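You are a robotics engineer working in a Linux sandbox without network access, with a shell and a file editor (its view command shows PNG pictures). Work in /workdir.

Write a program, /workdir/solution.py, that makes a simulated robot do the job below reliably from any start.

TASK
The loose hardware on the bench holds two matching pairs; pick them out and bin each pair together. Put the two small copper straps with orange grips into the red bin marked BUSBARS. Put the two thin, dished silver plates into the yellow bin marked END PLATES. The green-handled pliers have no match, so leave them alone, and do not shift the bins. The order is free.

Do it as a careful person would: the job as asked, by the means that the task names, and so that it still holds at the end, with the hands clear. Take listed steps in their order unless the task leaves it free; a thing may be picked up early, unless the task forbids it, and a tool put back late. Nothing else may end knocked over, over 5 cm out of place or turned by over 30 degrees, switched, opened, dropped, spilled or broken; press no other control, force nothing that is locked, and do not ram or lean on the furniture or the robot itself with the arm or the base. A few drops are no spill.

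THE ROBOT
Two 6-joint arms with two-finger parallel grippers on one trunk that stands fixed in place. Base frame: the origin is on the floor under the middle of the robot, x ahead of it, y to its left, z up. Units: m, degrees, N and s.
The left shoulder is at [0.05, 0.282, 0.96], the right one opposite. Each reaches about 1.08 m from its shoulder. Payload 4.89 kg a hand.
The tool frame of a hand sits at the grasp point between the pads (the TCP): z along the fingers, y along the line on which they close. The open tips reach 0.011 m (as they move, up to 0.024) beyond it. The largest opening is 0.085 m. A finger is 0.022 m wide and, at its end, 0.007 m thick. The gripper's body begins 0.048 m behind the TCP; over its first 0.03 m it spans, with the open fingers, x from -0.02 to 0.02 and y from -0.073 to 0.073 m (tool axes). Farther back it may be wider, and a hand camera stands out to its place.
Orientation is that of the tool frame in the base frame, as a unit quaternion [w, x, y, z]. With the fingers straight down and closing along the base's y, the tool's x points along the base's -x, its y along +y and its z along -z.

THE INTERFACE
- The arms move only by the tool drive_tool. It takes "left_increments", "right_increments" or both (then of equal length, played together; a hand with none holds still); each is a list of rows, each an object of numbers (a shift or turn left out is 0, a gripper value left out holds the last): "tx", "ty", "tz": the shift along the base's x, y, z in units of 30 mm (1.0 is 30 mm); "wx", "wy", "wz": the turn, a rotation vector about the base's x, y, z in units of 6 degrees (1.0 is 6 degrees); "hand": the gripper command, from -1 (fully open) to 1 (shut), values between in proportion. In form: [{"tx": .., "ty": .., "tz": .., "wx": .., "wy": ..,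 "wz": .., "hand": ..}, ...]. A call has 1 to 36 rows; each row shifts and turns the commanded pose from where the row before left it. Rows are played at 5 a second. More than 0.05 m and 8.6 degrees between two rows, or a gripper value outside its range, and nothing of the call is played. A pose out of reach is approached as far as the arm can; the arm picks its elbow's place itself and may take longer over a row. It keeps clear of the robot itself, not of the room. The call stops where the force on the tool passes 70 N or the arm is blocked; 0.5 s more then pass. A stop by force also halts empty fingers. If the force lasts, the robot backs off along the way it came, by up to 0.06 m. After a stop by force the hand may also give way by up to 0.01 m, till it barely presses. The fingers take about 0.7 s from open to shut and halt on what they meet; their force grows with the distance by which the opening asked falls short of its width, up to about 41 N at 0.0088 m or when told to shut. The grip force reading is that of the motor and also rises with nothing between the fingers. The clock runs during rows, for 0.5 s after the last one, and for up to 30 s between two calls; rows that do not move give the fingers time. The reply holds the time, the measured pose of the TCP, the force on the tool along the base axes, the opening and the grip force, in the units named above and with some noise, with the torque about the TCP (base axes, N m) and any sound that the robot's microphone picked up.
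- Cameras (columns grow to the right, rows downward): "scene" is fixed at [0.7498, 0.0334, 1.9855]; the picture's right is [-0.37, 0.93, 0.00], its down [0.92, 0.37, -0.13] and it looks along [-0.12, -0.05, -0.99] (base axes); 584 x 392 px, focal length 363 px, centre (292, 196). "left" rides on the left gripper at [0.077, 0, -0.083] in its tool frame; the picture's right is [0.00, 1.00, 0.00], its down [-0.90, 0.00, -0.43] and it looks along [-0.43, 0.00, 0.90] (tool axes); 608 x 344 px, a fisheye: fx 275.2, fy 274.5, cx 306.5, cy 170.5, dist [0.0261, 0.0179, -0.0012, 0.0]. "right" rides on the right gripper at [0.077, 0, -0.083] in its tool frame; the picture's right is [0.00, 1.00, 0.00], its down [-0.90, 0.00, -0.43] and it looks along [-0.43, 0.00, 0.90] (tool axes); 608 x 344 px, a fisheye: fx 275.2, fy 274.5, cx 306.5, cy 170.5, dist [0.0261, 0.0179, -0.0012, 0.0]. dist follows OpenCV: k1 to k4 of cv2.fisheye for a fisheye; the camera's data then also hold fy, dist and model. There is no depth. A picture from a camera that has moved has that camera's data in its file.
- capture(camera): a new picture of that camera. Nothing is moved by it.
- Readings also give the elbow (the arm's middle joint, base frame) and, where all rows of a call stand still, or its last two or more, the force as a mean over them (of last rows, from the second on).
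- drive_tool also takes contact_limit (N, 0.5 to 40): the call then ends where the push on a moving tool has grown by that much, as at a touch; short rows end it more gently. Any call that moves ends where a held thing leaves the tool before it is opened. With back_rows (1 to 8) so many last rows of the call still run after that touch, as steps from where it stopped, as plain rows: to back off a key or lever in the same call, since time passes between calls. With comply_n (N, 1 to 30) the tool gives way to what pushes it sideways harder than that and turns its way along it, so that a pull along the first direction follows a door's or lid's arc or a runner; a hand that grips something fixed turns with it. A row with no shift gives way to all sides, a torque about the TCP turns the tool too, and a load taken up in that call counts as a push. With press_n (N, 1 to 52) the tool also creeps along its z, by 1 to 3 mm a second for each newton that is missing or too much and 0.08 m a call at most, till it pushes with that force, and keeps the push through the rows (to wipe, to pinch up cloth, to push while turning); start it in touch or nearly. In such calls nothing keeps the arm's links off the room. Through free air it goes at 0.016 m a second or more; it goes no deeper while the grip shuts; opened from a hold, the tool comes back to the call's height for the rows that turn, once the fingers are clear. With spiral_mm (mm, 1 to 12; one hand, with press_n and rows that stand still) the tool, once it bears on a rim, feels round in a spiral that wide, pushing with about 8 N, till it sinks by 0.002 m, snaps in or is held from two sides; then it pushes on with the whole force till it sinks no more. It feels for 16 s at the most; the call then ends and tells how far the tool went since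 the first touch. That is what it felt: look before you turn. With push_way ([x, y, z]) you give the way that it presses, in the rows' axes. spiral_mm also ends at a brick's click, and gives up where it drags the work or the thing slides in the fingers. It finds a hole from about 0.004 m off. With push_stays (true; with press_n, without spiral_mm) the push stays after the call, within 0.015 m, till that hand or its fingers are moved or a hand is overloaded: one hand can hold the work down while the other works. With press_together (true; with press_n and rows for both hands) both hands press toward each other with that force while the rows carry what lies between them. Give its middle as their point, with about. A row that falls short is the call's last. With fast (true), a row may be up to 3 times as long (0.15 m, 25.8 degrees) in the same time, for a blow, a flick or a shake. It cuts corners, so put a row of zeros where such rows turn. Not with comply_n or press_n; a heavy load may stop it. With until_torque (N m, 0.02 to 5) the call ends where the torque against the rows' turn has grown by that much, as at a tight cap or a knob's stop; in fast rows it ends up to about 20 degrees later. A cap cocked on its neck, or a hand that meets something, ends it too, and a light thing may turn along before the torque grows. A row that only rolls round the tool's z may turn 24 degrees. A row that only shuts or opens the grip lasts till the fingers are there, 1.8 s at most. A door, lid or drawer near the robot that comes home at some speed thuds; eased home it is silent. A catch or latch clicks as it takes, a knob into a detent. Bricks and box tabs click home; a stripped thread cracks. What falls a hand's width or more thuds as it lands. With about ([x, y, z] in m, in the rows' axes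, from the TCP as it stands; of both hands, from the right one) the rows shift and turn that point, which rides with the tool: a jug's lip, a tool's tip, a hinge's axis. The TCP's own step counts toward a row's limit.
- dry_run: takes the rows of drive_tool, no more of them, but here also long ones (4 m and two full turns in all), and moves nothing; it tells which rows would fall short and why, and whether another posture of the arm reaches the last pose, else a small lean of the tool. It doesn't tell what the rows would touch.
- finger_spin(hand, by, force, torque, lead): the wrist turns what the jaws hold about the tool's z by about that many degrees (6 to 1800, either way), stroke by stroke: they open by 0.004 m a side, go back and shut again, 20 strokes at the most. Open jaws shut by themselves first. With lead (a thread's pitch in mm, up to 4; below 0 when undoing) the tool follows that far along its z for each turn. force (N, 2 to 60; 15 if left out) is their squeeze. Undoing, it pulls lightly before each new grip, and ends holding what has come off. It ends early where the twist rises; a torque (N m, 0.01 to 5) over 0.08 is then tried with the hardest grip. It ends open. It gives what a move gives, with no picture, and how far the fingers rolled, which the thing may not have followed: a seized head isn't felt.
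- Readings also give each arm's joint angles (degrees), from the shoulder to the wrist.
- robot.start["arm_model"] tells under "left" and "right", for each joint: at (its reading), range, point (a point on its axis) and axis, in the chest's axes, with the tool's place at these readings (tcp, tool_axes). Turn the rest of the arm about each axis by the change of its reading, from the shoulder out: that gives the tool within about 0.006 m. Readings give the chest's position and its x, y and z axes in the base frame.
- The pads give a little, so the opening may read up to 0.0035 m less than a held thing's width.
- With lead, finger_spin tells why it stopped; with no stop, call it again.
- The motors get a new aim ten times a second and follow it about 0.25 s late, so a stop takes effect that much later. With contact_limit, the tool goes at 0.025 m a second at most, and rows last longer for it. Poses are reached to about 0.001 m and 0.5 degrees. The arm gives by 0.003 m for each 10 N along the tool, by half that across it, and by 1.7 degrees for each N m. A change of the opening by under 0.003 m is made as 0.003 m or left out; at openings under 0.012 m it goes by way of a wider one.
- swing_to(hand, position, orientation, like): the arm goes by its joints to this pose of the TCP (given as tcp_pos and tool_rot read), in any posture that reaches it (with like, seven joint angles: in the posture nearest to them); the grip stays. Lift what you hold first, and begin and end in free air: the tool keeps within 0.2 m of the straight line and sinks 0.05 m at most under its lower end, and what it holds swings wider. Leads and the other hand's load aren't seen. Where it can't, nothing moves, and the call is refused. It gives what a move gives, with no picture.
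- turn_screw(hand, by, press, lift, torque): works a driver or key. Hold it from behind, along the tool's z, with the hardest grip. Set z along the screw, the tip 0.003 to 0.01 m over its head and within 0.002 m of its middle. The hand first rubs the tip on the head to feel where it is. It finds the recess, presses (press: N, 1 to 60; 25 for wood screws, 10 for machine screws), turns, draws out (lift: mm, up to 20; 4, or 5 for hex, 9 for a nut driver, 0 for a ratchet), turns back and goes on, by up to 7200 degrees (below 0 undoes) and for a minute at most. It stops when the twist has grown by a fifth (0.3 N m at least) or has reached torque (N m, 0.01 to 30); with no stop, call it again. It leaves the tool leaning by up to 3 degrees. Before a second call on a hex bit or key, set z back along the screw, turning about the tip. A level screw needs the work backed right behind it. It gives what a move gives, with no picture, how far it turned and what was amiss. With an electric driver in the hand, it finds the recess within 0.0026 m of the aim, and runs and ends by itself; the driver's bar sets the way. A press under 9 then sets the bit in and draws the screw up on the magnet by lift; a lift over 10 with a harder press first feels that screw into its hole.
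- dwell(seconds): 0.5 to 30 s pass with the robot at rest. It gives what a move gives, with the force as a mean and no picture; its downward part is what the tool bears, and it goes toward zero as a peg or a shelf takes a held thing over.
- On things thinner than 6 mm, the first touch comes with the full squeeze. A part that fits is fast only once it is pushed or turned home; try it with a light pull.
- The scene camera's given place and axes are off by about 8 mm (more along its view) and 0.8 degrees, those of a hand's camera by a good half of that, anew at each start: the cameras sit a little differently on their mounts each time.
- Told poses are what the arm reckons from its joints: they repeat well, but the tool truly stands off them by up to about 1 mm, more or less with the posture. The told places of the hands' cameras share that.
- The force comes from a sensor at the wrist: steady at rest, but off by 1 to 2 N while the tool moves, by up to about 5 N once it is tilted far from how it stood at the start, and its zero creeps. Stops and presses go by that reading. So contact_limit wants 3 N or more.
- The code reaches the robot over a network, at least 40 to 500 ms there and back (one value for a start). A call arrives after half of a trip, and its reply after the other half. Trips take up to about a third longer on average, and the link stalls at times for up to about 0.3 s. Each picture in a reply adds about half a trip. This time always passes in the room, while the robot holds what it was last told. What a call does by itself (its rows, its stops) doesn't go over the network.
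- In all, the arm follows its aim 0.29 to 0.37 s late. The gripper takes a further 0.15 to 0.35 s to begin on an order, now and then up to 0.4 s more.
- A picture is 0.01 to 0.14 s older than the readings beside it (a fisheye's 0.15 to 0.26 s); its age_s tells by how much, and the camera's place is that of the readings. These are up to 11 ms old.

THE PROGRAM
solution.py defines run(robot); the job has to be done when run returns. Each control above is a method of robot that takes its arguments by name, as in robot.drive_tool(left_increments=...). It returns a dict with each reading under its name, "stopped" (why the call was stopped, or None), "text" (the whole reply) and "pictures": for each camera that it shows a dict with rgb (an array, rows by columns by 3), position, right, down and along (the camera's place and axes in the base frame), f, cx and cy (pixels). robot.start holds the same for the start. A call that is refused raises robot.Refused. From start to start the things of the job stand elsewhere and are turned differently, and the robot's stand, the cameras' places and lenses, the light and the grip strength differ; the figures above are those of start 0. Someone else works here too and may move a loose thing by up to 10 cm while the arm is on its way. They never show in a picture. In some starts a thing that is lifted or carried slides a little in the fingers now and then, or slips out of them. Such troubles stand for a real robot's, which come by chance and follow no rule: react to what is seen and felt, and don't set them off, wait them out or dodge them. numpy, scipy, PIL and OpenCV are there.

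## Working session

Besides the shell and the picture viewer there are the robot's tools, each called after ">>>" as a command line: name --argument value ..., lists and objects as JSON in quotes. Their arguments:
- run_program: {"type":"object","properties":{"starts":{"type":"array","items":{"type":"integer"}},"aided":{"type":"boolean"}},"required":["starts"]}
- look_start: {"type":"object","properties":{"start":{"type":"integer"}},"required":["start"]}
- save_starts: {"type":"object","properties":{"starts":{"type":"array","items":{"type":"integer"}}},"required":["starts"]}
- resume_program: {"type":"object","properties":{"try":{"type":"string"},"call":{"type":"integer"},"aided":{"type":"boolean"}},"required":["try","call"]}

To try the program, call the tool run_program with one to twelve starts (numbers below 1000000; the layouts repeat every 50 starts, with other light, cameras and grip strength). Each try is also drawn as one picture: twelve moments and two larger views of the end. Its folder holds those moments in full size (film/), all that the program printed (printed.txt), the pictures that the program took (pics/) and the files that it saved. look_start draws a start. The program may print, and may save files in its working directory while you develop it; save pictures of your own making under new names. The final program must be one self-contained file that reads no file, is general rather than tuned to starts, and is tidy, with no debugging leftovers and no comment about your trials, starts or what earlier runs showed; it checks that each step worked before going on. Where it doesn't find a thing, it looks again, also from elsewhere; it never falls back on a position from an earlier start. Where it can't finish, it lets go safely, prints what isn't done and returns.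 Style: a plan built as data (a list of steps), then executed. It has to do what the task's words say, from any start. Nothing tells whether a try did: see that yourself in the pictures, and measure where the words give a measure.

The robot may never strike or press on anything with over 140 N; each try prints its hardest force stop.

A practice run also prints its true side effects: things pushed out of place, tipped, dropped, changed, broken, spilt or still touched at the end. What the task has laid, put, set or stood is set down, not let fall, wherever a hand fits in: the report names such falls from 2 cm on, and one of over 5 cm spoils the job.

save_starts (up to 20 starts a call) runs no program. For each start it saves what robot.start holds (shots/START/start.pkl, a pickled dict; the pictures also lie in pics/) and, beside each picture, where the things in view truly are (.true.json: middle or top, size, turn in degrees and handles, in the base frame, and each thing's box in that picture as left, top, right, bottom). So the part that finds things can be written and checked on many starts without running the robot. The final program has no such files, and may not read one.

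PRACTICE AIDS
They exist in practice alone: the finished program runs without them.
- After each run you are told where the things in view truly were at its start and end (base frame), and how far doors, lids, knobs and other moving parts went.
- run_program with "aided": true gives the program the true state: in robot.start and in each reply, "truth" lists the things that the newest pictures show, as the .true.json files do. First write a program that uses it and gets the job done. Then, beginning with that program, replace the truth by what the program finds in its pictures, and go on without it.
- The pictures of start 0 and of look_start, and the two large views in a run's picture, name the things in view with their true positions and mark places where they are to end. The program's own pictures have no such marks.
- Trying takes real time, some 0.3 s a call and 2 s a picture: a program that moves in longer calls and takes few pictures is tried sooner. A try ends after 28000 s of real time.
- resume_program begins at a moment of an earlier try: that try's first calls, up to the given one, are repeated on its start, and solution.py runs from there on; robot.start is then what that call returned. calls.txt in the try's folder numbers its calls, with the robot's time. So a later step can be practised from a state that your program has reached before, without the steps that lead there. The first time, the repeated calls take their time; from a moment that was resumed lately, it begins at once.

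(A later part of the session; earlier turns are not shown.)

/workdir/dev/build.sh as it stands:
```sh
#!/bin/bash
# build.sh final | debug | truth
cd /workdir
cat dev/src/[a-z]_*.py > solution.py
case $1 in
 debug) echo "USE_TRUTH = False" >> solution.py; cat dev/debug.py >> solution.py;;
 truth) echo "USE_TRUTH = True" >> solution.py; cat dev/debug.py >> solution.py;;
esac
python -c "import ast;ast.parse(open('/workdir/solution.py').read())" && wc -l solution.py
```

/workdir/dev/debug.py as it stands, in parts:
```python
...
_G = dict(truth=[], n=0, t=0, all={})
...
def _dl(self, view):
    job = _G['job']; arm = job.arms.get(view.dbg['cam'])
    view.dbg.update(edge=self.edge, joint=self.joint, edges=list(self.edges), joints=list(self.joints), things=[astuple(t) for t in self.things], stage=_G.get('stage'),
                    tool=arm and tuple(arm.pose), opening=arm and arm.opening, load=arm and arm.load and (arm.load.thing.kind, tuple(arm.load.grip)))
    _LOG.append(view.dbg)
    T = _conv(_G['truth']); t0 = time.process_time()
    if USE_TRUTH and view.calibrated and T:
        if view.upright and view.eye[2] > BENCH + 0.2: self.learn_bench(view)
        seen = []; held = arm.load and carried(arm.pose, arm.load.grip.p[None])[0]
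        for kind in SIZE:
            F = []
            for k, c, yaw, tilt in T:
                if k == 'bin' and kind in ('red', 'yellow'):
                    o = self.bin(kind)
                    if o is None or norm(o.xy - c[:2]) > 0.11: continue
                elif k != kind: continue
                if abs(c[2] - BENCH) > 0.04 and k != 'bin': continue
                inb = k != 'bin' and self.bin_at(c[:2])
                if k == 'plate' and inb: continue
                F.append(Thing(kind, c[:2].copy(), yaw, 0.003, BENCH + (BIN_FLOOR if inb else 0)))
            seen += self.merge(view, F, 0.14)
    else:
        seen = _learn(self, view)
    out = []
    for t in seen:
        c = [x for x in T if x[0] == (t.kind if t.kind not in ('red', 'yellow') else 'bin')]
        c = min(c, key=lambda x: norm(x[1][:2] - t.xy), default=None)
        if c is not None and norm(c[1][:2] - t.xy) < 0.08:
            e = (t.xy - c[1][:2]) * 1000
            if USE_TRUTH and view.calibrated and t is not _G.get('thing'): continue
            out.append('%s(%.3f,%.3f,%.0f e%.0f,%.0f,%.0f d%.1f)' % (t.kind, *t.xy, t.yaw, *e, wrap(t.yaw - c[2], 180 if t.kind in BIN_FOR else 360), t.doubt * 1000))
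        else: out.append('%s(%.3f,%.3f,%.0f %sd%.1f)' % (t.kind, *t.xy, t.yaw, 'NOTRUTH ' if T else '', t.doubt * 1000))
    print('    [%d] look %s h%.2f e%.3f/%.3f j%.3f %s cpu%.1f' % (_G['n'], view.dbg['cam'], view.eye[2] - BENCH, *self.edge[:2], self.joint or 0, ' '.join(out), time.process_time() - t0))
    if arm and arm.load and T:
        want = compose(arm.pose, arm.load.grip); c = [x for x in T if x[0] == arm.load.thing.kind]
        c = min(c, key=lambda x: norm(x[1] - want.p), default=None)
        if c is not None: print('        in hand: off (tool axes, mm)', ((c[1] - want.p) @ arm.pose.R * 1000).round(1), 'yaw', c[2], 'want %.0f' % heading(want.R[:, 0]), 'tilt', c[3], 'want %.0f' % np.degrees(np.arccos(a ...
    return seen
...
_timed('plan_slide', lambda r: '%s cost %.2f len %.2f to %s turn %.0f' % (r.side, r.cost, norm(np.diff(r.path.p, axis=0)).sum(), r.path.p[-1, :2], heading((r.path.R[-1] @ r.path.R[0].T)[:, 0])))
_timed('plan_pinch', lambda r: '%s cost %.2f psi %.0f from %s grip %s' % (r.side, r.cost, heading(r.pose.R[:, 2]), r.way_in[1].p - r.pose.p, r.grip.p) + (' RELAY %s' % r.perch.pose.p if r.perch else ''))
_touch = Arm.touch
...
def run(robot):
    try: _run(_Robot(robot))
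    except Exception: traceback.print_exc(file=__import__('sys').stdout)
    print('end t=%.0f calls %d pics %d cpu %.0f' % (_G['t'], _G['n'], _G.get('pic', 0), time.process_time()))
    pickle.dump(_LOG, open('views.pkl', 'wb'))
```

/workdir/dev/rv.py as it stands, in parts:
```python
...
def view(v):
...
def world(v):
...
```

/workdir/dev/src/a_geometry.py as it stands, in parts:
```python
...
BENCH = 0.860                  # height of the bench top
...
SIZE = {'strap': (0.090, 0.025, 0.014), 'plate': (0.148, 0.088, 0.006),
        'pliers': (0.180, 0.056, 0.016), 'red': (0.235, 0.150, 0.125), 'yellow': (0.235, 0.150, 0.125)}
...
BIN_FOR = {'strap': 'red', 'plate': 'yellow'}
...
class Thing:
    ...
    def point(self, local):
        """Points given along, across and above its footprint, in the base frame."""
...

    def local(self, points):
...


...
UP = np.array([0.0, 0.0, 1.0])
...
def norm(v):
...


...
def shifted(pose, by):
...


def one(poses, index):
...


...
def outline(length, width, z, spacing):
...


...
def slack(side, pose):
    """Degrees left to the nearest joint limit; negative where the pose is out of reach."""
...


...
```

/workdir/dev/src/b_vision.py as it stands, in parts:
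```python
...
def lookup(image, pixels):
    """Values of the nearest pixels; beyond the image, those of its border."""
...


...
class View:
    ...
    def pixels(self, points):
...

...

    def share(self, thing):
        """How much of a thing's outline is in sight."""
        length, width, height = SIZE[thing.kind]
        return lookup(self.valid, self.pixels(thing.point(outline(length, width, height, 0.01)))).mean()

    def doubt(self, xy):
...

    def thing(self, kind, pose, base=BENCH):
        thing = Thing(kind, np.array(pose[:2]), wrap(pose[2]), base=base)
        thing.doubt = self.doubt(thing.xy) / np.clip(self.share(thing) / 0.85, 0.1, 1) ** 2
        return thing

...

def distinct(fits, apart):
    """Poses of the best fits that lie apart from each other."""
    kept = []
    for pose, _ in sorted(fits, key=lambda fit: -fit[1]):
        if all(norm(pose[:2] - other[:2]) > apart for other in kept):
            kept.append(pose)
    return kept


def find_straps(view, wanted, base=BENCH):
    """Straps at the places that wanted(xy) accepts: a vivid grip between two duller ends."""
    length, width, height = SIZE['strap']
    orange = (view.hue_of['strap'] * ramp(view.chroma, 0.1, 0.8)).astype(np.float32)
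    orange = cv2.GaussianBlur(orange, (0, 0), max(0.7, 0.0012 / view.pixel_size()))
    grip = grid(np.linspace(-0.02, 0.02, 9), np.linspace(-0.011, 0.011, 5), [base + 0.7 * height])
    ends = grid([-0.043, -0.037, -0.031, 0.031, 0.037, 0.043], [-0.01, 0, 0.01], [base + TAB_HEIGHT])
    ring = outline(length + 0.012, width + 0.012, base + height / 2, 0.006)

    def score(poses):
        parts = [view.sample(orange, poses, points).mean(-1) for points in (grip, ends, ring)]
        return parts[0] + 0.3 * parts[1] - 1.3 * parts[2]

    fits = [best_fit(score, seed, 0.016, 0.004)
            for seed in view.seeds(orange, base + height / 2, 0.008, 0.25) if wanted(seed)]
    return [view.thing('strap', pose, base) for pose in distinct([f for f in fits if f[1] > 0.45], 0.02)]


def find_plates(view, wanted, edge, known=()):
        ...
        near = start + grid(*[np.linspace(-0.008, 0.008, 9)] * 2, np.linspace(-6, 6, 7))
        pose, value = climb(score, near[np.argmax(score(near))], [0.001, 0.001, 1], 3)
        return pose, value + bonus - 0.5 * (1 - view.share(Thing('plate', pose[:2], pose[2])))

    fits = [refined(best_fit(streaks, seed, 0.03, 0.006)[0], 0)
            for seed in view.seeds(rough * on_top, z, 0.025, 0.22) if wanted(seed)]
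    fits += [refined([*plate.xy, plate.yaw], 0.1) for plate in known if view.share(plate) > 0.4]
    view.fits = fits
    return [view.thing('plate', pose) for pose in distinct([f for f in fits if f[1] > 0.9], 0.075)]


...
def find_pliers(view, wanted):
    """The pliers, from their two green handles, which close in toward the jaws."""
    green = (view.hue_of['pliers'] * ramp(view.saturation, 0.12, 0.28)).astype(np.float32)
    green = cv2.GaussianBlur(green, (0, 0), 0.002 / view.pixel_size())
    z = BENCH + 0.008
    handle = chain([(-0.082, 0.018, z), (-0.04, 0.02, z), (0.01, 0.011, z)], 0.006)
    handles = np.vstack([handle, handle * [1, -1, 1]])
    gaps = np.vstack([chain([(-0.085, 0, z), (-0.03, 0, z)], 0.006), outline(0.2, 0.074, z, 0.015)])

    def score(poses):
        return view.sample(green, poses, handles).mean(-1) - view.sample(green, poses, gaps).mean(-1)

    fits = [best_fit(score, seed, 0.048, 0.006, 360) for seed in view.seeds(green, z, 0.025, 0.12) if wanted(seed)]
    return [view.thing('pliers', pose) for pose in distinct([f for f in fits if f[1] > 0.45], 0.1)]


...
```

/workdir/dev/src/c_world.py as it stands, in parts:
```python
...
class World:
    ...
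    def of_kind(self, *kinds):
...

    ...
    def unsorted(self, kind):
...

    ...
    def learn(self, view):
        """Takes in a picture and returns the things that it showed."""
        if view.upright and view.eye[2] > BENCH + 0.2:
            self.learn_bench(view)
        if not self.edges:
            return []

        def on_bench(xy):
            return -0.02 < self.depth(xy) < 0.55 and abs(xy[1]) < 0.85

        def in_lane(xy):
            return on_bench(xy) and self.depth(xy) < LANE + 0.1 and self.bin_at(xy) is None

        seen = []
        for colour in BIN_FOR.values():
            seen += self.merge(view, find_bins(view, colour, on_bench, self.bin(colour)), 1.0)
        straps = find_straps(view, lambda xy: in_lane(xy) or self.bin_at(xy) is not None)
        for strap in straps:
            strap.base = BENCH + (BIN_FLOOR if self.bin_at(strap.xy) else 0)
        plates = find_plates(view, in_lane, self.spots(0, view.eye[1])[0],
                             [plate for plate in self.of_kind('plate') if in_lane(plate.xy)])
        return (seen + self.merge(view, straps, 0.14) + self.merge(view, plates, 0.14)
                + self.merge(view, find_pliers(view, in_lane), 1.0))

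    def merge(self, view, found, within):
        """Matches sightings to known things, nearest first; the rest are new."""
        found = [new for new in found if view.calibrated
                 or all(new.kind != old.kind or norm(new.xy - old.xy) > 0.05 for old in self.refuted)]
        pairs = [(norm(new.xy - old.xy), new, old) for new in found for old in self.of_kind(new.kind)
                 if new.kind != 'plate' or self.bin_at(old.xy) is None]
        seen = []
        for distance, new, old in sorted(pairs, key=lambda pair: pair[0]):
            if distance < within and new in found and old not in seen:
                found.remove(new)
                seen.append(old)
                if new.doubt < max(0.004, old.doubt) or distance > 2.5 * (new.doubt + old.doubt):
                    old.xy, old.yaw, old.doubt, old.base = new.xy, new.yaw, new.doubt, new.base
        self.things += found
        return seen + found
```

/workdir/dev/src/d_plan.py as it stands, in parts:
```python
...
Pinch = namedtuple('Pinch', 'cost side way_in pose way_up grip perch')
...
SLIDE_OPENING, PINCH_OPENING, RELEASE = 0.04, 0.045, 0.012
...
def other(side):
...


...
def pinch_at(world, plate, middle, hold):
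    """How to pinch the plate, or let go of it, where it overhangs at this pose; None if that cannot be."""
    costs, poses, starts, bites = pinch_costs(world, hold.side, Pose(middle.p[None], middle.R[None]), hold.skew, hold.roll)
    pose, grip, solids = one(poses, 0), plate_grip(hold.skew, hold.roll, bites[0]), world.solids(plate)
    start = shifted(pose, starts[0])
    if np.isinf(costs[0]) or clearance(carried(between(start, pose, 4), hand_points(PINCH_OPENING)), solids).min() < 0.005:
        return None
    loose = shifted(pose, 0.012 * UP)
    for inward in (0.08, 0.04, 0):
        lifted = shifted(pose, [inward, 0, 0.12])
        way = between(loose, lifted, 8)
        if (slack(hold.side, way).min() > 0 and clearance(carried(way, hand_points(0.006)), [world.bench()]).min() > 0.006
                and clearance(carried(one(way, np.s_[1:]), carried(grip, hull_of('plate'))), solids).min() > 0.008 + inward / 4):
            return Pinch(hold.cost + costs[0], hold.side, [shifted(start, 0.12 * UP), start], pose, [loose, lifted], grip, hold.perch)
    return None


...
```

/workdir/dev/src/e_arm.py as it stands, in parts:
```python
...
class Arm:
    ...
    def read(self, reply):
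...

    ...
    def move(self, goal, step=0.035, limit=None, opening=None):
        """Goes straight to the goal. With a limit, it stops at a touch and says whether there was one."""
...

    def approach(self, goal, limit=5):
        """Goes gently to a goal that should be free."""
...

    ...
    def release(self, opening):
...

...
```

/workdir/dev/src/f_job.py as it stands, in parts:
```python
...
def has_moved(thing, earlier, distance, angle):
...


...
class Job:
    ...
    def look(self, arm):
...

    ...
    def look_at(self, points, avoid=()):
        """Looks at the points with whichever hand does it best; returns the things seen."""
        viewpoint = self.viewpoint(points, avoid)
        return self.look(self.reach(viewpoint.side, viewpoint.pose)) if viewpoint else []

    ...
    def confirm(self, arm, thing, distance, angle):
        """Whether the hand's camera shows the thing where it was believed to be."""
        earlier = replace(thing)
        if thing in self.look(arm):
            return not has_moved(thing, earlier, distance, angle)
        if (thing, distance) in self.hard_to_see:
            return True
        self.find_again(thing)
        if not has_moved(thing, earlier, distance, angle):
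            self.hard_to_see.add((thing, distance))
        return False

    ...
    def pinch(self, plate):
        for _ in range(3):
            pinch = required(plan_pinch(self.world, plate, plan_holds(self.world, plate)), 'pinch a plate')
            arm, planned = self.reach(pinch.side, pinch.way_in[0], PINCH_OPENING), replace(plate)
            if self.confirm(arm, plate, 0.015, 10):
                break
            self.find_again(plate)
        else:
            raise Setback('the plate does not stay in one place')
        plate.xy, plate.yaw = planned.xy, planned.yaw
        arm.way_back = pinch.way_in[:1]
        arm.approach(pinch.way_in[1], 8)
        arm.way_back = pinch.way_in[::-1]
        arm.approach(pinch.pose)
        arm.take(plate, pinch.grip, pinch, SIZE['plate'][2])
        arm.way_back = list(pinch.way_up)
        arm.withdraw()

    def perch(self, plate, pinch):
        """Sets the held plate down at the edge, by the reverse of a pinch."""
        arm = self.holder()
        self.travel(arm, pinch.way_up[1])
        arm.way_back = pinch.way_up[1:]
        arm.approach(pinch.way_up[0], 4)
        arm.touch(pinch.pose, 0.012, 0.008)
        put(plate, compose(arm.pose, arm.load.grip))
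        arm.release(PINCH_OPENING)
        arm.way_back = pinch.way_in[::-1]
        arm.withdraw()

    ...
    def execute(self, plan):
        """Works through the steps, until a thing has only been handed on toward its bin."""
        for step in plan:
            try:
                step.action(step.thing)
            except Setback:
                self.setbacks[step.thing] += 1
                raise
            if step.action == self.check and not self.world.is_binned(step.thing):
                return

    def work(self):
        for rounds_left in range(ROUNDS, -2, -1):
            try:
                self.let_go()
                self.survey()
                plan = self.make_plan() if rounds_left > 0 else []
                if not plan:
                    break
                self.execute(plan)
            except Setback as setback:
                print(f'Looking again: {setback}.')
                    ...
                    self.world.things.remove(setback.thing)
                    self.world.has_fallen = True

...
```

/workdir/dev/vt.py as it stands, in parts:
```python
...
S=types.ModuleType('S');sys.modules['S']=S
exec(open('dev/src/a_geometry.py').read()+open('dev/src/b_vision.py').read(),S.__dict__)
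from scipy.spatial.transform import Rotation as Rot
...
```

View /workdir/dev/z.png

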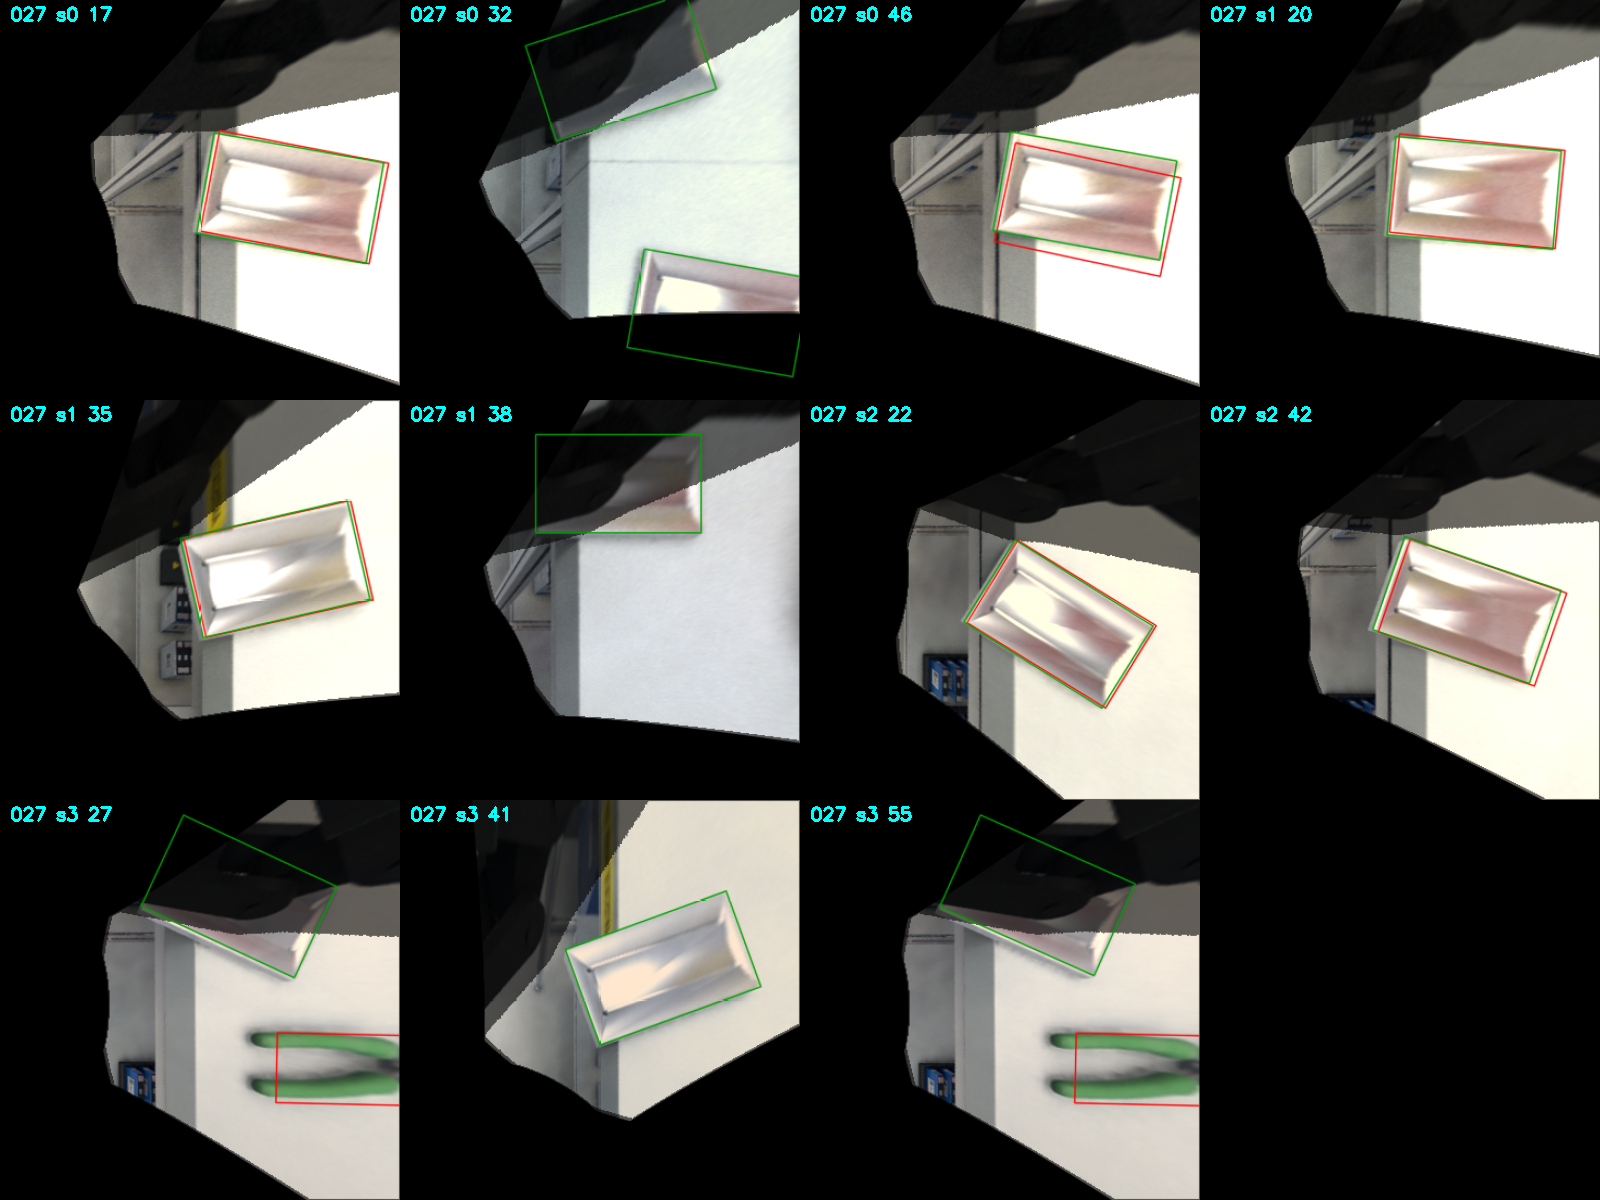

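```bash
cd /workdir && python - <<'EOF'
import re
def sub(f,a,b,n=1):
    s=open(f).read(); assert s.count(a)>=1,(f,a); assert n==0 or s.count(a)==n,(f,a,s.count(a)); open(f,'w').write(s.replace(a,b))
B='dev/src/b_vision.py'
sub(B,'''    def share(self, thing):
        """How much of a thing's outline is in sight."""
        length, width, height = SIZE[thing.kind]
        return lookup(self.valid, self.pixels(thing.point(outline(length, width, height, 0.01)))).mean()
''','''    def share(self, thing):
        """How much of a thing's outline is in sight; a strap's with room for a fit that shuns what is hidden."""
        size = np.array(SIZE[thing.kind]) + ([0.03, 0.012, 0] if thing.kind == 'strap' else 0)
        return lookup(self.valid, self.pixels(thing.point(outline(*size, 0.01)))).mean()
''')
sub(B,'''        thing.doubt = self.doubt(thing.xy) / np.clip(self.share(thing) / 0.85, 0.1, 1) ** 2
''','''        needed, power = (0.97, 5) if kind == 'strap' else (0.85, 2)
        thing.doubt = min(0.03, self.doubt(thing.xy) / np.clip(self.share(thing) / needed, 0.1, 1) ** power)
''')
sub(B,'''def distinct(fits, apart):
    """Poses of the best fits that lie apart from each other."""
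    kept = []
    for pose, _ in sorted(fits, key=lambda fit: -fit[1]):
        if all(norm(pose[:2] - other[:2]) > apart for other in kept):
            kept.append(pose)
    return kept
''','''def distinct(view, kind, fits, least, base=BENCH):
    """Things for the fits that score at least so much and do not overlap a better one."""
    things = []
    for pose, value in sorted(fits, key=lambda fit: -fit[1]):
        if value > least and all(np.any(np.abs(thing.local([*pose[:2], 0])[:2]) > 0.75 * np.array(SIZE[kind][:2]))
                                 for thing in things):
            things.append(view.thing(kind, pose, base))
    return things
''')
sub(B,"return [view.thing('strap', pose, base) for pose in distinct([f for f in fits if f[1] > 0.45], 0.02)]","return distinct(view, 'strap', fits, 0.45, base)")
sub(B,"return [view.thing('plate', pose) for pose in distinct([f for f in fits if f[1] > 0.9], 0.075)]","return distinct(view, 'plate', fits, 0.9)")
sub(B,"return [view.thing('pliers', pose) for pose in distinct([f for f in fits if f[1] > 0.45], 0.1)]","return distinct(view, 'pliers', fits, 0.45)[:1]")
D='dev/src/d_plan.py'
sub(D,'''            return Pinch(hold.cost + costs[0], hold.side, [shifted(start, 0.12 * UP), start], pose, [loose, lifted], grip, hold.perch)
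''','''            above, lookout = shifted(start, 0.12 * UP), shifted(pose, 0.12 * UP)
            sideways = abs(starts[0, 1]) > 0.08 and slack(hold.side, lookout) > 0
            way_in = [lookout if sideways else above, above, start]
            return Pinch(hold.cost + costs[0], hold.side, way_in, pose, [loose, lifted], grip, hold.perch)
''')
F='dev/src/f_job.py'
sub(F,'''        arm.way_back = pinch.way_in[:1]
        arm.approach(pinch.way_in[1], 8)
        arm.way_back = pinch.way_in[::-1]
''','''        _, above, start = pinch.way_in
        arm.move(above)
        arm.way_back = [above]
        arm.approach(start, 8)
        arm.way_back = [start, above]
''')
sub(F,'''        arm.release(PINCH_OPENING)
        arm.way_back = pinch.way_in[::-1]
''','''        arm.release(PINCH_OPENING)
        arm.way_back = pinch.way_in[:0:-1]
''')
sub(F,'''                self.setbacks[step.thing] += 1
''','''                self.setbacks[step.thing] += 1
                for thing in self.world.of_kind(step.thing.kind):
                    thing.doubt = max(thing.doubt, 0.01)
''')
sub(F,"                    self.world.has_fallen = True","                    self.world.has_fallen |= setback.thing.kind == 'strap'")
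EOF
export OMP_NUM_THREADS=1; python dev/rv.py 027_start0 0:12 | cut -c1-200; dev/build.sh debug
```

```text
 0 [7] survey scene h1.13 e0.581/0.007 red(e-10,-9,0 d17.9) yellow(e-12,-7,0 d18.0) strap(e-11,-6,2 d18.0) strap(e-8,-7,-2 d18.2) plate(e-10,-6,-0 d17.8) plate(e-11,-5,-0 d18.4) pliers(0.716,0.433,0 F
 1 [12] inspect right h0.42 e0.581/0.007 red(e4,-2,-0 d3.9) yellow(e1,-1,0 d3.9) strap(e8,1,-14 d12.3) plate(e3,2,-1 d8.2) plate(e-6,1,1 d6.8) t0.9
 2 [17] inspect right h0.22 e0.592/0.000 strap(e2,-1,1 d2.3) plate(e2,-1,0 d3.9) t0.3
 3 [22] inspect right h0.29 e0.593/0.002 strap(e-3,-22,10 d21.9) plate(e2,-1,-0 d2.8) t0.6
 4 [30] inspect left h0.22 e0.592/0.004 strap(e-2,2,0 d17.7) pliers(e1,9,0 d2.4) t0.4
 5 [35] pick left h0.24 e0.593/0.004 strap(e2,0,1 d2.4) plate(e2,-1,0 d3.9) t0.4
 6 [40] pick left h0.24 e0.593/0.003 strap(e2,-0,1 d2.4) plate(e3,-1,0 d3.7) t0.3
 7 [44] pick left h0.14 e0.593/0.003 strap(e1,1,0 d10.8) t0.2
 8 [51] set_down left h0.33 e0.593/0.003 red(e1,-1,0 d5.3) strap(e4,-1,1 d12.0) pliers(e7,5,-5 d6.8) t0.7
 9 [62] inspect left h0.34 e0.593/0.003 red(e2,-0,0 d4.0) strap(e3,1,-0 d3.1) strap(e8,4,12 d21.1) pliers(e5,5,-2 d5.1) t0.6
10 [66] survey scene h1.13 e0.593/0.003 red(e-9,-9,0 d17.9) yellow(e-12,-7,0 d18.0) strap(e-9,-6,-1 d18.0) strap(e-8,-7,-2 d18.2) plate(e-11,-5,-0 d18.4) plate(e-5,-5,0 d17.8) pliers(0.716,0.433,0 FAL
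11 [67] survey scene h1.13 e0.593/0.003 red(e-9,-9,0 d17.9) yellow(e-12,-7,0 d18.0) strap(e-9,-6,-1 d18.0) strap(e-8,-7,-2 d18.2) plate(e-5,-5,0 d17.8) plate(e-12,-9,0 d18.5) pliers(0.716,0.433,0 FALS
1910 solution.py
```

```bash
cd /workdir && cat > dev/ed.py <<'EOF'
def sub(f,a,b,n=1):
    f={'A':'a_geometry','B':'b_vision','C':'c_world','D':'d_plan','E':'e_arm','F':'f_job'}.get(f,f)
    f=f if '/' in f else f'/workdir/dev/src/{f}.py'
    s=open(f).read(); assert s.count(a)>=1,(f,a); assert n==0 or s.count(a)==n,(f,a,s.count(a)); open(f,'w').write(s.replace(a,b))
EOF
PYTHONPATH=dev python - <<'EOF'
from ed import sub
sub('B',"([0.03, 0.012, 0] if thing.kind == 'strap' else 0)","([0.03, 0, 0] if thing.kind == 'strap' else 0)")
sub('B',"(0.97, 5) if kind == 'strap'","(0.95, 3) if kind == 'strap'")
sub('F','''                for thing in self.world.of_kind(step.thing.kind):
''','''                for thing in self.world.unsorted(step.thing.kind):
''')
sub('F','''        if thing in self.look(arm):
            return not has_moved(thing, earlier, distance, angle)
        if (thing, distance) in self.hard_to_see:
            return True
''','''        sighting = self.look(arm).get(thing)
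        if has_moved(thing, earlier, distance, angle):
            return False
        if sighting and not has_moved(sighting, earlier, distance, angle) or (thing, distance) in self.hard_to_see:
            return True
''')
sub('F',"if viewpoint else []","if viewpoint else {}")
sub('C','''        """Takes in a picture and returns the things that it showed."""''','''        """Takes in a picture; returns the things that it showed, each with how it was seen."""''')
sub('C','''        if not self.edges:
            return []
''','''        if not self.edges:
            return {}
''')
sub('C','''        seen = []
        for colour in BIN_FOR.values():
            seen += self.merge''','''        seen = {}
        for colour in BIN_FOR.values():
            seen |= self.merge''')
sub('C','''        return (seen + self.merge(view, straps, 0.14) + self.merge(view, plates, 0.14)
                + self.merge(view, find_pliers(view, in_lane), 1.0))
''','''        return (seen | self.merge(view, straps, 0.14) | self.merge(view, plates, 0.14)
                | self.merge(view, find_pliers(view, in_lane), 1.0))
''')
sub('C','''        seen = []
        for distance, new, old''','''        seen = {}
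        for distance, new, old''')
sub('C',"                seen.append(old)\n","                seen[old] = new\n")
sub('C',"        return seen + found\n","        return seen | {new: new for new in found}\n")
sub('dev/debug.py',"seen = []; held","seen = {}; held")
sub('dev/debug.py',"seen += self.merge","seen |= self.merge")
sub('dev/debug.py',"    for t in seen:\n","    for t in seen.values():\n")
sub('dev/debug.py',"r.way_in[1].p - r.pose.p","r.way_in[2].p - r.pose.p")
sub('dev/debug.py',"""    print('    [%d] look""","""    if view.dbg['cam'] == 'scene' and _G['n'] > 20: out = out[:0] + ['(%d things)' % len(self.things)]
    print('    [%d] look""")
sub('dev/debug.py',"""    pickle.dump(_LOG""","""    pickle.dump(_LOG""")
EOF
python --version; cat >> dev/debug.py <<'EOF'
import builtins as _b
_OUT = []
def print(*a, **k):
    s = ' '.join(map(str, a)); _OUT.append(s)
    if s.startswith(('Looking', 'Done', 'NOT', 'end')): _b.print(s)
    if s.startswith('end'): open('log.txt', 'w').write('\n'.join(_OUT) + '\n')
EOF
dev/build.sh debug
```

```text
Python 3.13.15
1918 solution.py
```

>>> run_program --starts '[4,5,6,7,8,9]' --aided true

```text
start 4: the program ran to its end; ended at 1057 s after 515 calls; force stops 0; side effects: none; picture: runs/028_start4/film.png
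truly, at the start (base frame, m): copper busbar middle [0.751, 0.343, 0.867], turned 180.0 degrees; parts bin middle [0.936, 0.067, 0.922], turned 5.0 degrees; copper busbar middle [0.747, -0.02, 0.867], turned -13.0 degrees; end plate middle [0.681, 0.149, 0.863], turned 165.0 degrees; parts bin middle [0.904, -0.248, 0.922], turned -99.0 degrees; end plate middle [0.673, -0.299, 0.863], turned -43.0 degrees
truly, at the end (base frame, m): copper busbar middle [0.661, 0.05, 0.867], turned 180.0 degrees; parts bin middle [0.936, 0.067, 0.922], turned 5.0 degrees; copper busbar middle [0.974, 0.044, 0.871], turned -84.0 degrees; end plate middle [0.681, 0.149, 0.863], turned 165.0 degrees; parts bin middle [0.904, -0.248, 0.922], turned -99.0 degrees; end plate middle [0.673, -0.299, 0.863], turned -43.0 degrees
truly, parts that move: tester power switch turns from 0 (shut) to 90 (open) degrees: 0 at the start, 0 to 0 on the way, 0 at the end; tester mode dial turns from 0 (shut) to 100 (open) degrees: 0 at the start, 0 to 0 on the way, 0 at the end; tester start button slides from 0 (shut) to 5 (open) mm: -0 at the start, -0 to -0 on the way, -0 at the end; tester probe lid turns from 0 (shut) to 108 (open) degrees: 108 at the start, 108 to 108 on the way, 108 at the end
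NOT DONE: 1 of 2 straps are in the red bin.
NOT DONE: 0 of 2 plates are in the yellow bin.
end t=1057 calls 515 pics 84 cpu 292

start 5: the program ran to its end; ended at 590 s after 295 calls; force stops 0; side effects: none; picture: runs/028_start5/film.png
truly, at the start (base frame, m): copper busbar middle [0.64, 0.02, 0.867], turned -44.0 degrees; parts bin middle [0.82, 0.112, 0.922], turned 6.0 degrees; copper busbar middle [0.596, -0.157, 0.867], turned -5.0 degrees; end plate middle [0.61, 0.131, 0.863], turned -4.0 degrees; parts bin middle [0.893, -0.216, 0.922], turned 29.0 degrees; end plate middle [0.614, -0.317, 0.863], turned 102.0 degrees
truly, at the end (base frame, m): copper busbar middle [0.828, 0.136, 0.871], turned -173.0 degrees; parts bin middle [0.82, 0.112, 0.922], turned 6.0 degrees; copper busbar middle [0.836, 0.087, 0.871], turned 6.0 degrees; end plate middle [0.919, -0.248, 0.867], turned -61.0 degrees; parts bin middle [0.895, -0.219, 0.922], turned 29.0 degrees; end plate middle [0.923, -0.246, 0.873], turned 119.0 degrees
truly, parts that move: tester start button slides from 0 (shut) to 5 (open) mm: -0 at the start, -0 to -0 on the way, -0 at the end; press screw handwheel turns from 0 (shut) to 1800 (open) degrees: 0 at the start, 0 to 0 on the way, 0 at the end; tester mode dial turns from 0 (shut) to 100 (open) degrees: 0 at the start, 0 to 0 on the way, 0 at the end; tester power switch turns from 0 (shut) to 90 (open) degrees: 0 at the start, 0 to 0 on the way, 0 at the end; tester probe lid turns from 0 (shut) to 108 (open) degrees: 108 at the start, 108 to 108 on the way, 108 at the end; reader trigger button slides from 0 (shut) to 5 (open) mm: -0 at the start, -0 to -0 on the way, -0 at the end; press jaw slides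 from 0 (shut) to 20 (open) mm: 0 at the start, 0 to 0 on the way, 0 at the end
Done: 2 of 2 straps are in the red bin.
Done: 2 of 2 plates are in the yellow bin.
end t=590 calls 295 pics 43 cpu 84

start 6: the program ran to its end; ended at 467 s after 248 calls; force stops 0; side effects: none; picture: runs/028_start6/film.png
truly, at the start (base frame, m): copper busbar middle [0.557, 0.367, 0.867], turned -36.0 degrees; parts bin middle [0.827, 0.11, 0.922], turned 26.0 degrees; copper busbar middle [0.538, -0.067, 0.867], turned -104.0 degrees; end plate middle [0.588, 0.2, 0.863], turned -125.0 degrees; parts bin middle [0.837, -0.25, 0.922], turned -47.0 degrees; end plate middle [0.639, -0.132, 0.863], turned -92.0 degrees
truly, at the end (base frame, m): copper busbar middle [0.827, 0.136, 0.871], turned -153.0 degrees; parts bin middle [0.827, 0.11, 0.922], turned 26.0 degrees; copper busbar middle [0.851, 0.09, 0.871], turned -154.0 degrees; end plate middle [0.86, -0.221, 0.867], turned -137.0 degrees; parts bin middle [0.837, -0.25, 0.922], turned -47.0 degrees; end plate middle [0.864, -0.224, 0.873], turned -137.0 degrees
truly, parts that move: tester probe lid turns from 0 (shut) to 108 (open) degrees: 108 at the start, 108 to 108 on the way, 108 at the end; tester power switch turns from 0 (shut) to 90 (open) degrees: 0 at the start, 0 to 0 on the way, 0 at the end; tester mode dial turns from 0 (shut) to 100 (open) degrees: 0 at the start, 0 to 0 on the way, 0 at the end; tester start button slides from 0 (shut) to 5 (open) mm: -0 at the start, -0 to -0 on the way, -0 at the end; press screw handwheel turns from 0 (shut) to 1800 (open) degrees: 0 at the start, 0 to 0 on the way, 0 at the end; reader trigger button slides from 0 (shut) to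 5 (open) mm: -0 at the start, -0 to -0 on the way, -0 at the end; press jaw slides from 0 (shut) to 20 (open) mm: 0 at the start, 0 to 0 on the way, 0 at the end
Done: 2 of 2 straps are in the red bin.
Done: 2 of 2 plates are in the yellow bin.
end t=467 calls 248 pics 40 cpu 66

start 7: the program ran to its end; ended at 660 s after 337 calls; force stops 0; side effects: none; picture: runs/028_start7/film.png
truly, at the start (base frame, m): copper busbar middle [0.678, 0.195, 0.867], turned 136.0 degrees; parts bin middle [0.842, -0.009, 0.922], turned 14.0 degrees; copper busbar middle [0.587, -0.282, 0.867], turned -152.0 degrees; end plate middle [0.66, 0.005, 0.863], turned 98.0 degrees; parts bin middle [0.87, -0.279, 0.922], turned -90.0 degrees; end plate middle [0.605, -0.47, 0.863], turned 111.0 degrees; pliers middle [0.671, 0.283, 0.868], turned 0.0 degrees
truly, at the end (base frame, m): copper busbar middle [0.842, 0.039, 0.871], turned -136.0 degrees; parts bin middle [0.842, -0.009, 0.922], turned 14.0 degrees; copper busbar middle [0.858, -0.037, 0.871], turned -136.0 degrees; end plate middle [0.908, -0.274, 0.867], turned 0.0 degrees; parts bin middle [0.871, -0.279, 0.922], turned -90.0 degrees; end plate middle [0.907, -0.266, 0.873], turned -180.0 degrees
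truly, parts that move: tester power switch turns from 0 (shut) to 90 (open) degrees: 0 at the start, 0 to 0 on the way, 0 at the end; tester mode dial turns from 0 (shut) to 100 (open) degrees: 0 at the start, 0 to 0 on the way, 0 at the end; press screw handwheel turns from 0 (shut) to 1800 (open) degrees: 0 at the start, 0 to 0 on the way, 0 at the end; tester start button slides from 0 (shut) to 5 (open) mm: -0 at the start, -0 to -0 on the way, -0 at the end; press jaw slides from 0 (shut) to 20 (open) mm: 0 at the start, 0 to 0 on the way, 0 at the end; conveyor mains switch turns from 0 (shut) to 90 (open) degrees: 90 at the start, 90 to 90 on the way, 90 at the end; bench scale tare button slides from 0 (shut) to 2 (open) mm: -0 at the start, -0 to -0 on the way, -0 at the end; conveyor direction dial turns from 0 (shut) to 90 (open) degrees: 0 at the start, 0 to 0 on the way, 0 at the end
Done: 2 of 2 straps are in the red bin.
Done: 2 of 2 plates are in the yellow bin.
end t=659 calls 337 pics 54 cpu 105

start 8: the program ran to its end; ended at 596 s after 326 calls; force stops 0; side effects: none; picture: runs/028_start8/film.png
truly, at the start (base frame, m): copper busbar middle [0.715, 0.339, 0.867], turned 175.0 degrees; parts bin middle [0.857, 0.152, 0.922], turned -89.0 degrees; copper busbar middle [0.701, -0.129, 0.867], turned -59.0 degrees; end plate middle [0.632, 0.189, 0.863], turned 1.0 degrees; parts bin middle [0.9, -0.107, 0.922], turned -152.0 degrees; end plate middle [0.683, -0.29, 0.863], turned -6.0 degrees
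truly, at the end (base frame, m): copper busbar middle [0.906, 0.141, 0.871], turned 121.0 degrees; parts bin middle [0.857, 0.152, 0.922], turned -89.0 degrees; copper busbar middle [0.832, 0.146, 0.871], turned -61.0 degrees; end plate middle [0.921, -0.139, 0.867], turned -62.0 degrees; parts bin middle [0.901, -0.108, 0.922], turned -152.0 degrees; end plate middle [0.917, -0.141, 0.873], turned -62.0 degrees
truly, parts that move: tester power switch turns from 0 (shut) to 90 (open) degrees: 0 at the start, 0 to 0 on the way, 0 at the end; tester probe lid turns from 0 (shut) to 108 (open) degrees: 108 at the start, 108 to 108 on the way, 108 at the end; tester mode dial turns from 0 (shut) to 100 (open) degrees: 0 at the start, 0 to 0 on the way, 0 at the end; tester start button slides from 0 (shut) to 5 (open) mm: -0 at the start, -0 to -0 on the way, -0 at the end; press screw handwheel turns from 0 (shut) to 1800 (open) degrees: 0 at the start, 0 to 0 on the way, 0 at the end; reader trigger button slides from 0 (shut) to 5 (open) mm: -0 at the start, -0 to -0 on the way, -0 at the end; press jaw slides from 0 (shut) to 20 (open) mm: 0 at the start, 0 to 0 on the way, 0 at the end
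Looking again: the strap slipped out of the fingers.
Done: 2 of 2 straps are in the red bin.
Done: 2 of 2 plates are in the yellow bin.
end t=596 calls 326 pics 46 cpu 63

start 9: the program ran to its end; ended at 542 s after 243 calls; force stops 0; side effects: none; picture: runs/028_start9/film.png
truly, at the start (base frame, m): copper busbar middle [0.654, 0.273, 0.867], turned 48.0 degrees; parts bin middle [0.92, 0.159, 0.922], turned -90.0 degrees; copper busbar middle [0.639, -0.073, 0.867], turned -47.0 degrees; end plate middle [0.705, 0.137, 0.863], turned -12.0 degrees; parts bin middle [0.928, -0.111, 0.922], turned -124.0 degrees; end plate middle [0.656, -0.252, 0.863], turned -173.0 degrees
truly, at the end (base frame, m): copper busbar middle [0.965, 0.173, 0.871], turned 61.0 degrees; parts bin middle [0.92, 0.159, 0.922], turned -90.0 degrees; copper busbar middle [0.895, 0.172, 0.871], turned -120.0 degrees; end plate middle [0.962, -0.129, 0.867], turned -34.0 degrees; parts bin middle [0.93, -0.112, 0.922], turned -124.0 degrees; end plate middle [0.954, -0.142, 0.873], turned 146.0 degrees
truly, parts that move: tester power switch turns from 0 (shut) to 90 (open) degrees: 0 at the start, 0 to 0 on the way, 0 at the end; tester start button slides from 0 (shut) to 5 (open) mm: -0 at the start, -0 to -0 on the way, -0 at the end; tester mode dial turns from 0 (shut) to 100 (open) degrees: 0 at the start, 0 to 0 on the way, 0 at the end; press screw handwheel turns from 0 (shut) to 1800 (open) degrees: 0 at the start, 0 to 0 on the way, 0 at the end; tester probe lid turns from 0 (shut) to 108 (open) degrees: 108 at the start, 108 to 108 on the way, 108 at the end; reader trigger button slides from 0 (shut) to 5 (open) mm: -0 at the start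, -0 to -0 on the way, -0 at the end; press jaw slides from 0 (shut) to 20 (open) mm: 0 at the start, 0 to 0 on the way, 0 at the end
Done: 2 of 2 straps are in the red bin.
Done: 2 of 2 plates are in the yellow bin.
end t=541 calls 243 pics 36 cpu 54
```

```bash
cd /workdir && ls runs/028_start4; grep -v "look\|TOUCH" runs/028_start4/log.txt | head -40 | cut -c1-200; cat dev/t4.py
```

```text
calls.txt
film
film.png
log.txt
pics
printed.txt
solution.py
views.pkl
[0] t=0 survey 
[7] t=10 inspect red [0.94  0.073] -87
[12] t=22 inspect yellow [ 0.904 -0.252] 171
[17] t=30 inspect strap [0.752 0.344] 0
[25] t=44 inspect plate [0.683 0.149] 166
[30] t=49 inspect pliers [0.722 0.405] -2
[35] t=55 pick strap [ 0.747 -0.02 ] 168
    plan_pick left cost 3.51 w 0.044 op 0.068 lean 16 relay False cpu9.2
    [45] take opening 0.0440
[46] t=85 set_down strap [ 0.747 -0.019] 167
        in hand: off (tool axes, mm) [-1.6  0.6 -1.1] yaw -85.0 want 95 tilt 16 want 16
    [54] touch -2.4 mm
[56] t=109 check strap [0.977 0.043] 95
[56] t=109 inspect strap [0.977 0.043] 95
[62] t=114 pick strap [0.75  0.345] -1
    plan_pick left cost 1.14 w 0.044 op 0.068 lean 0 relay True cpu4.6
    [72] take opening 0.0440
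[73] t=139 set_down strap [0.75  0.346] 0
        in hand: off (tool axes, mm) [-3.6  0.2  0.3] yaw 180.0 want 0 tilt 0 want 0
    [81] touch -1.7 mm
[83] t=155 check strap [ 0.661 -0.1  ] 0
[83] t=155 inspect strap [ 0.661 -0.1  ] 0
[89] t=160 survey 
[93] t=169 pick strap [ 0.66  -0.102] 1
    plan_pick right cost 0.17 w 0.025 op 0.049 lean 0 relay True cpu14.0
    [103] take opening 0.0248
[104] t=205 set_down strap [ 0.66  -0.106] 1
        in hand: off (tool axes, mm) [-1.5 -0.5  0.2] yaw 180.0 want -0 tilt 0 want 0
    [112] touch -1.5 mm
[114] t=219 check strap [0.661 0.05 ] 0
[114] t=219 inspect strap [0.661 0.05 ] 0
[120] t=224 survey 
[124] t=232 pick strap [0.661 0.049] 0
    plan_pick left cost 0.18 w 0.025 op 0.049 lean 0 relay True cpu14.5
    [134] take opening 0.0248
[135] t=269 set_down strap [0.661 0.05 ] -1
        in hand: off (tool axes, mm) [-0.7  0.3 -0.2] yaw -180.0 want 0 tilt 0 want 0
    [143] touch -2.2 mm
[145] t=284 check strap [ 0.661 -0.1  ] 0
[145] t=284 inspect strap [ 0.661 -0.1  ] 0
import sys; sys.path.insert(0,'dev')
from pt import *
np.set_printoptions(suppress=True,precision=2,linewidth=200)
def job(s):
    w=world(s);o=[f'== {s} edge {EDGE[s]} joint {JOINT[s]} '+' '.join(f'{b.kind}{b.xy}/{S.wrap(b.yaw):.0f}' for b in w.of_kind('red','yellow'))]
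    if len(sys.argv)>2: w.things=[t for t in w.things if t.kind!='strap']
    for st in w.unsorted('strap'):
        t0=time.time();p=S.plan_pick(w,st,NOW)
        if not p: o.append(f'  strap {st.xy} NONE');continue
        pl=S.plan_place(w,p.side,st,S.compose(S.inverted(p.pose),S.frame_of(st)),p.width,None if p.relay else w.bin('red'),NOW)
        o.append(f'  strap {st.xy} {p.side} cost {p.cost:.2f} w {p.width} op {p.opening:.3f} lean {np.degrees(np.arccos(-p.pose.R[2,2])):.0f} relay {p.relay} | '+(f'place {pl.cost:.2f} lean {np.degrees(np.arccos(-pl.pose.R[2,2])):.0f}' if pl else 'NOPLACE')+f' t {time.time()-t0:.1f}')
        if pl and not p.relay: st.xy,st.yaw,st.base=pl.thing.xy,pl.thing.yaw,pl.thing.base
        else: w.things.remove(st)
    for k in range(5):
        P=sorted(w.unsorted('plate'),key=lambda p:w.depth(p.xy))
        if not P: break
        t0=time.time()
        for p in P:
            H=S.plan_holds(w,p);sl=S.plan_slide(w,p,H,NOW);pi=S.plan_pinch(w,p,H)
            if pi and (not sl or sl.cost>pi.cost-1): sl=None;break
            if sl: break
            o.append(f'  plate {p.xy}/{S.wrap(p.yaw,180):.0f} NONE')
        else: break
        t=f'  plate {p.xy}/{S.wrap(p.yaw,180):.0f} '
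        if sl:
            p.xy=sl.path.p[-1,:2];p.yaw=p.yaw+S.heading((sl.path.R[-1]@sl.path.R[0].T)[:,0])
            t+=f'{sl.side} cost {sl.cost:.2f} len {S.norm(np.diff(sl.path.p,axis=0)).sum():.2f} -> {p.xy}/{S.wrap(p.yaw,180):.0f} | '
            pi=S.plan_pinch(w,p,H)
        if not pi: o.append(t+'NOPINCH');break
        t+=f'pinch {pi.side} {pi.cost:.2f} psi {S.heading(pi.pose.R[:,2]):.0f} from {pi.way_in[1].p-pi.pose.p} in {(pi.way_up[1].p-pi.pose.p)[0]:.2f} | '
        if pi.perch:
            m=S.compose(pi.perch.pose,pi.grip);p.xy=m.p[:2];p.yaw=S.heading(m.R[:,0]);t+=f'RELAY {p.xy}/{p.yaw:.0f}'
        else:
            lay=S.plan_lay(w,pi.side,p,pi.grip);t+=f'way {lay.way} last {lay.stages[-1]}' if lay else 'NOLAY';w.things.remove(p)
        o.append(t+f' t {time.time()-t0:.1f}')
    return '\n'.join(o)
if __name__=='__main__':
    from multiprocessing import Pool
    with Pool(2) as p:
        for r in p.imap(job,eval(sys.argv[1])): print(r)
```

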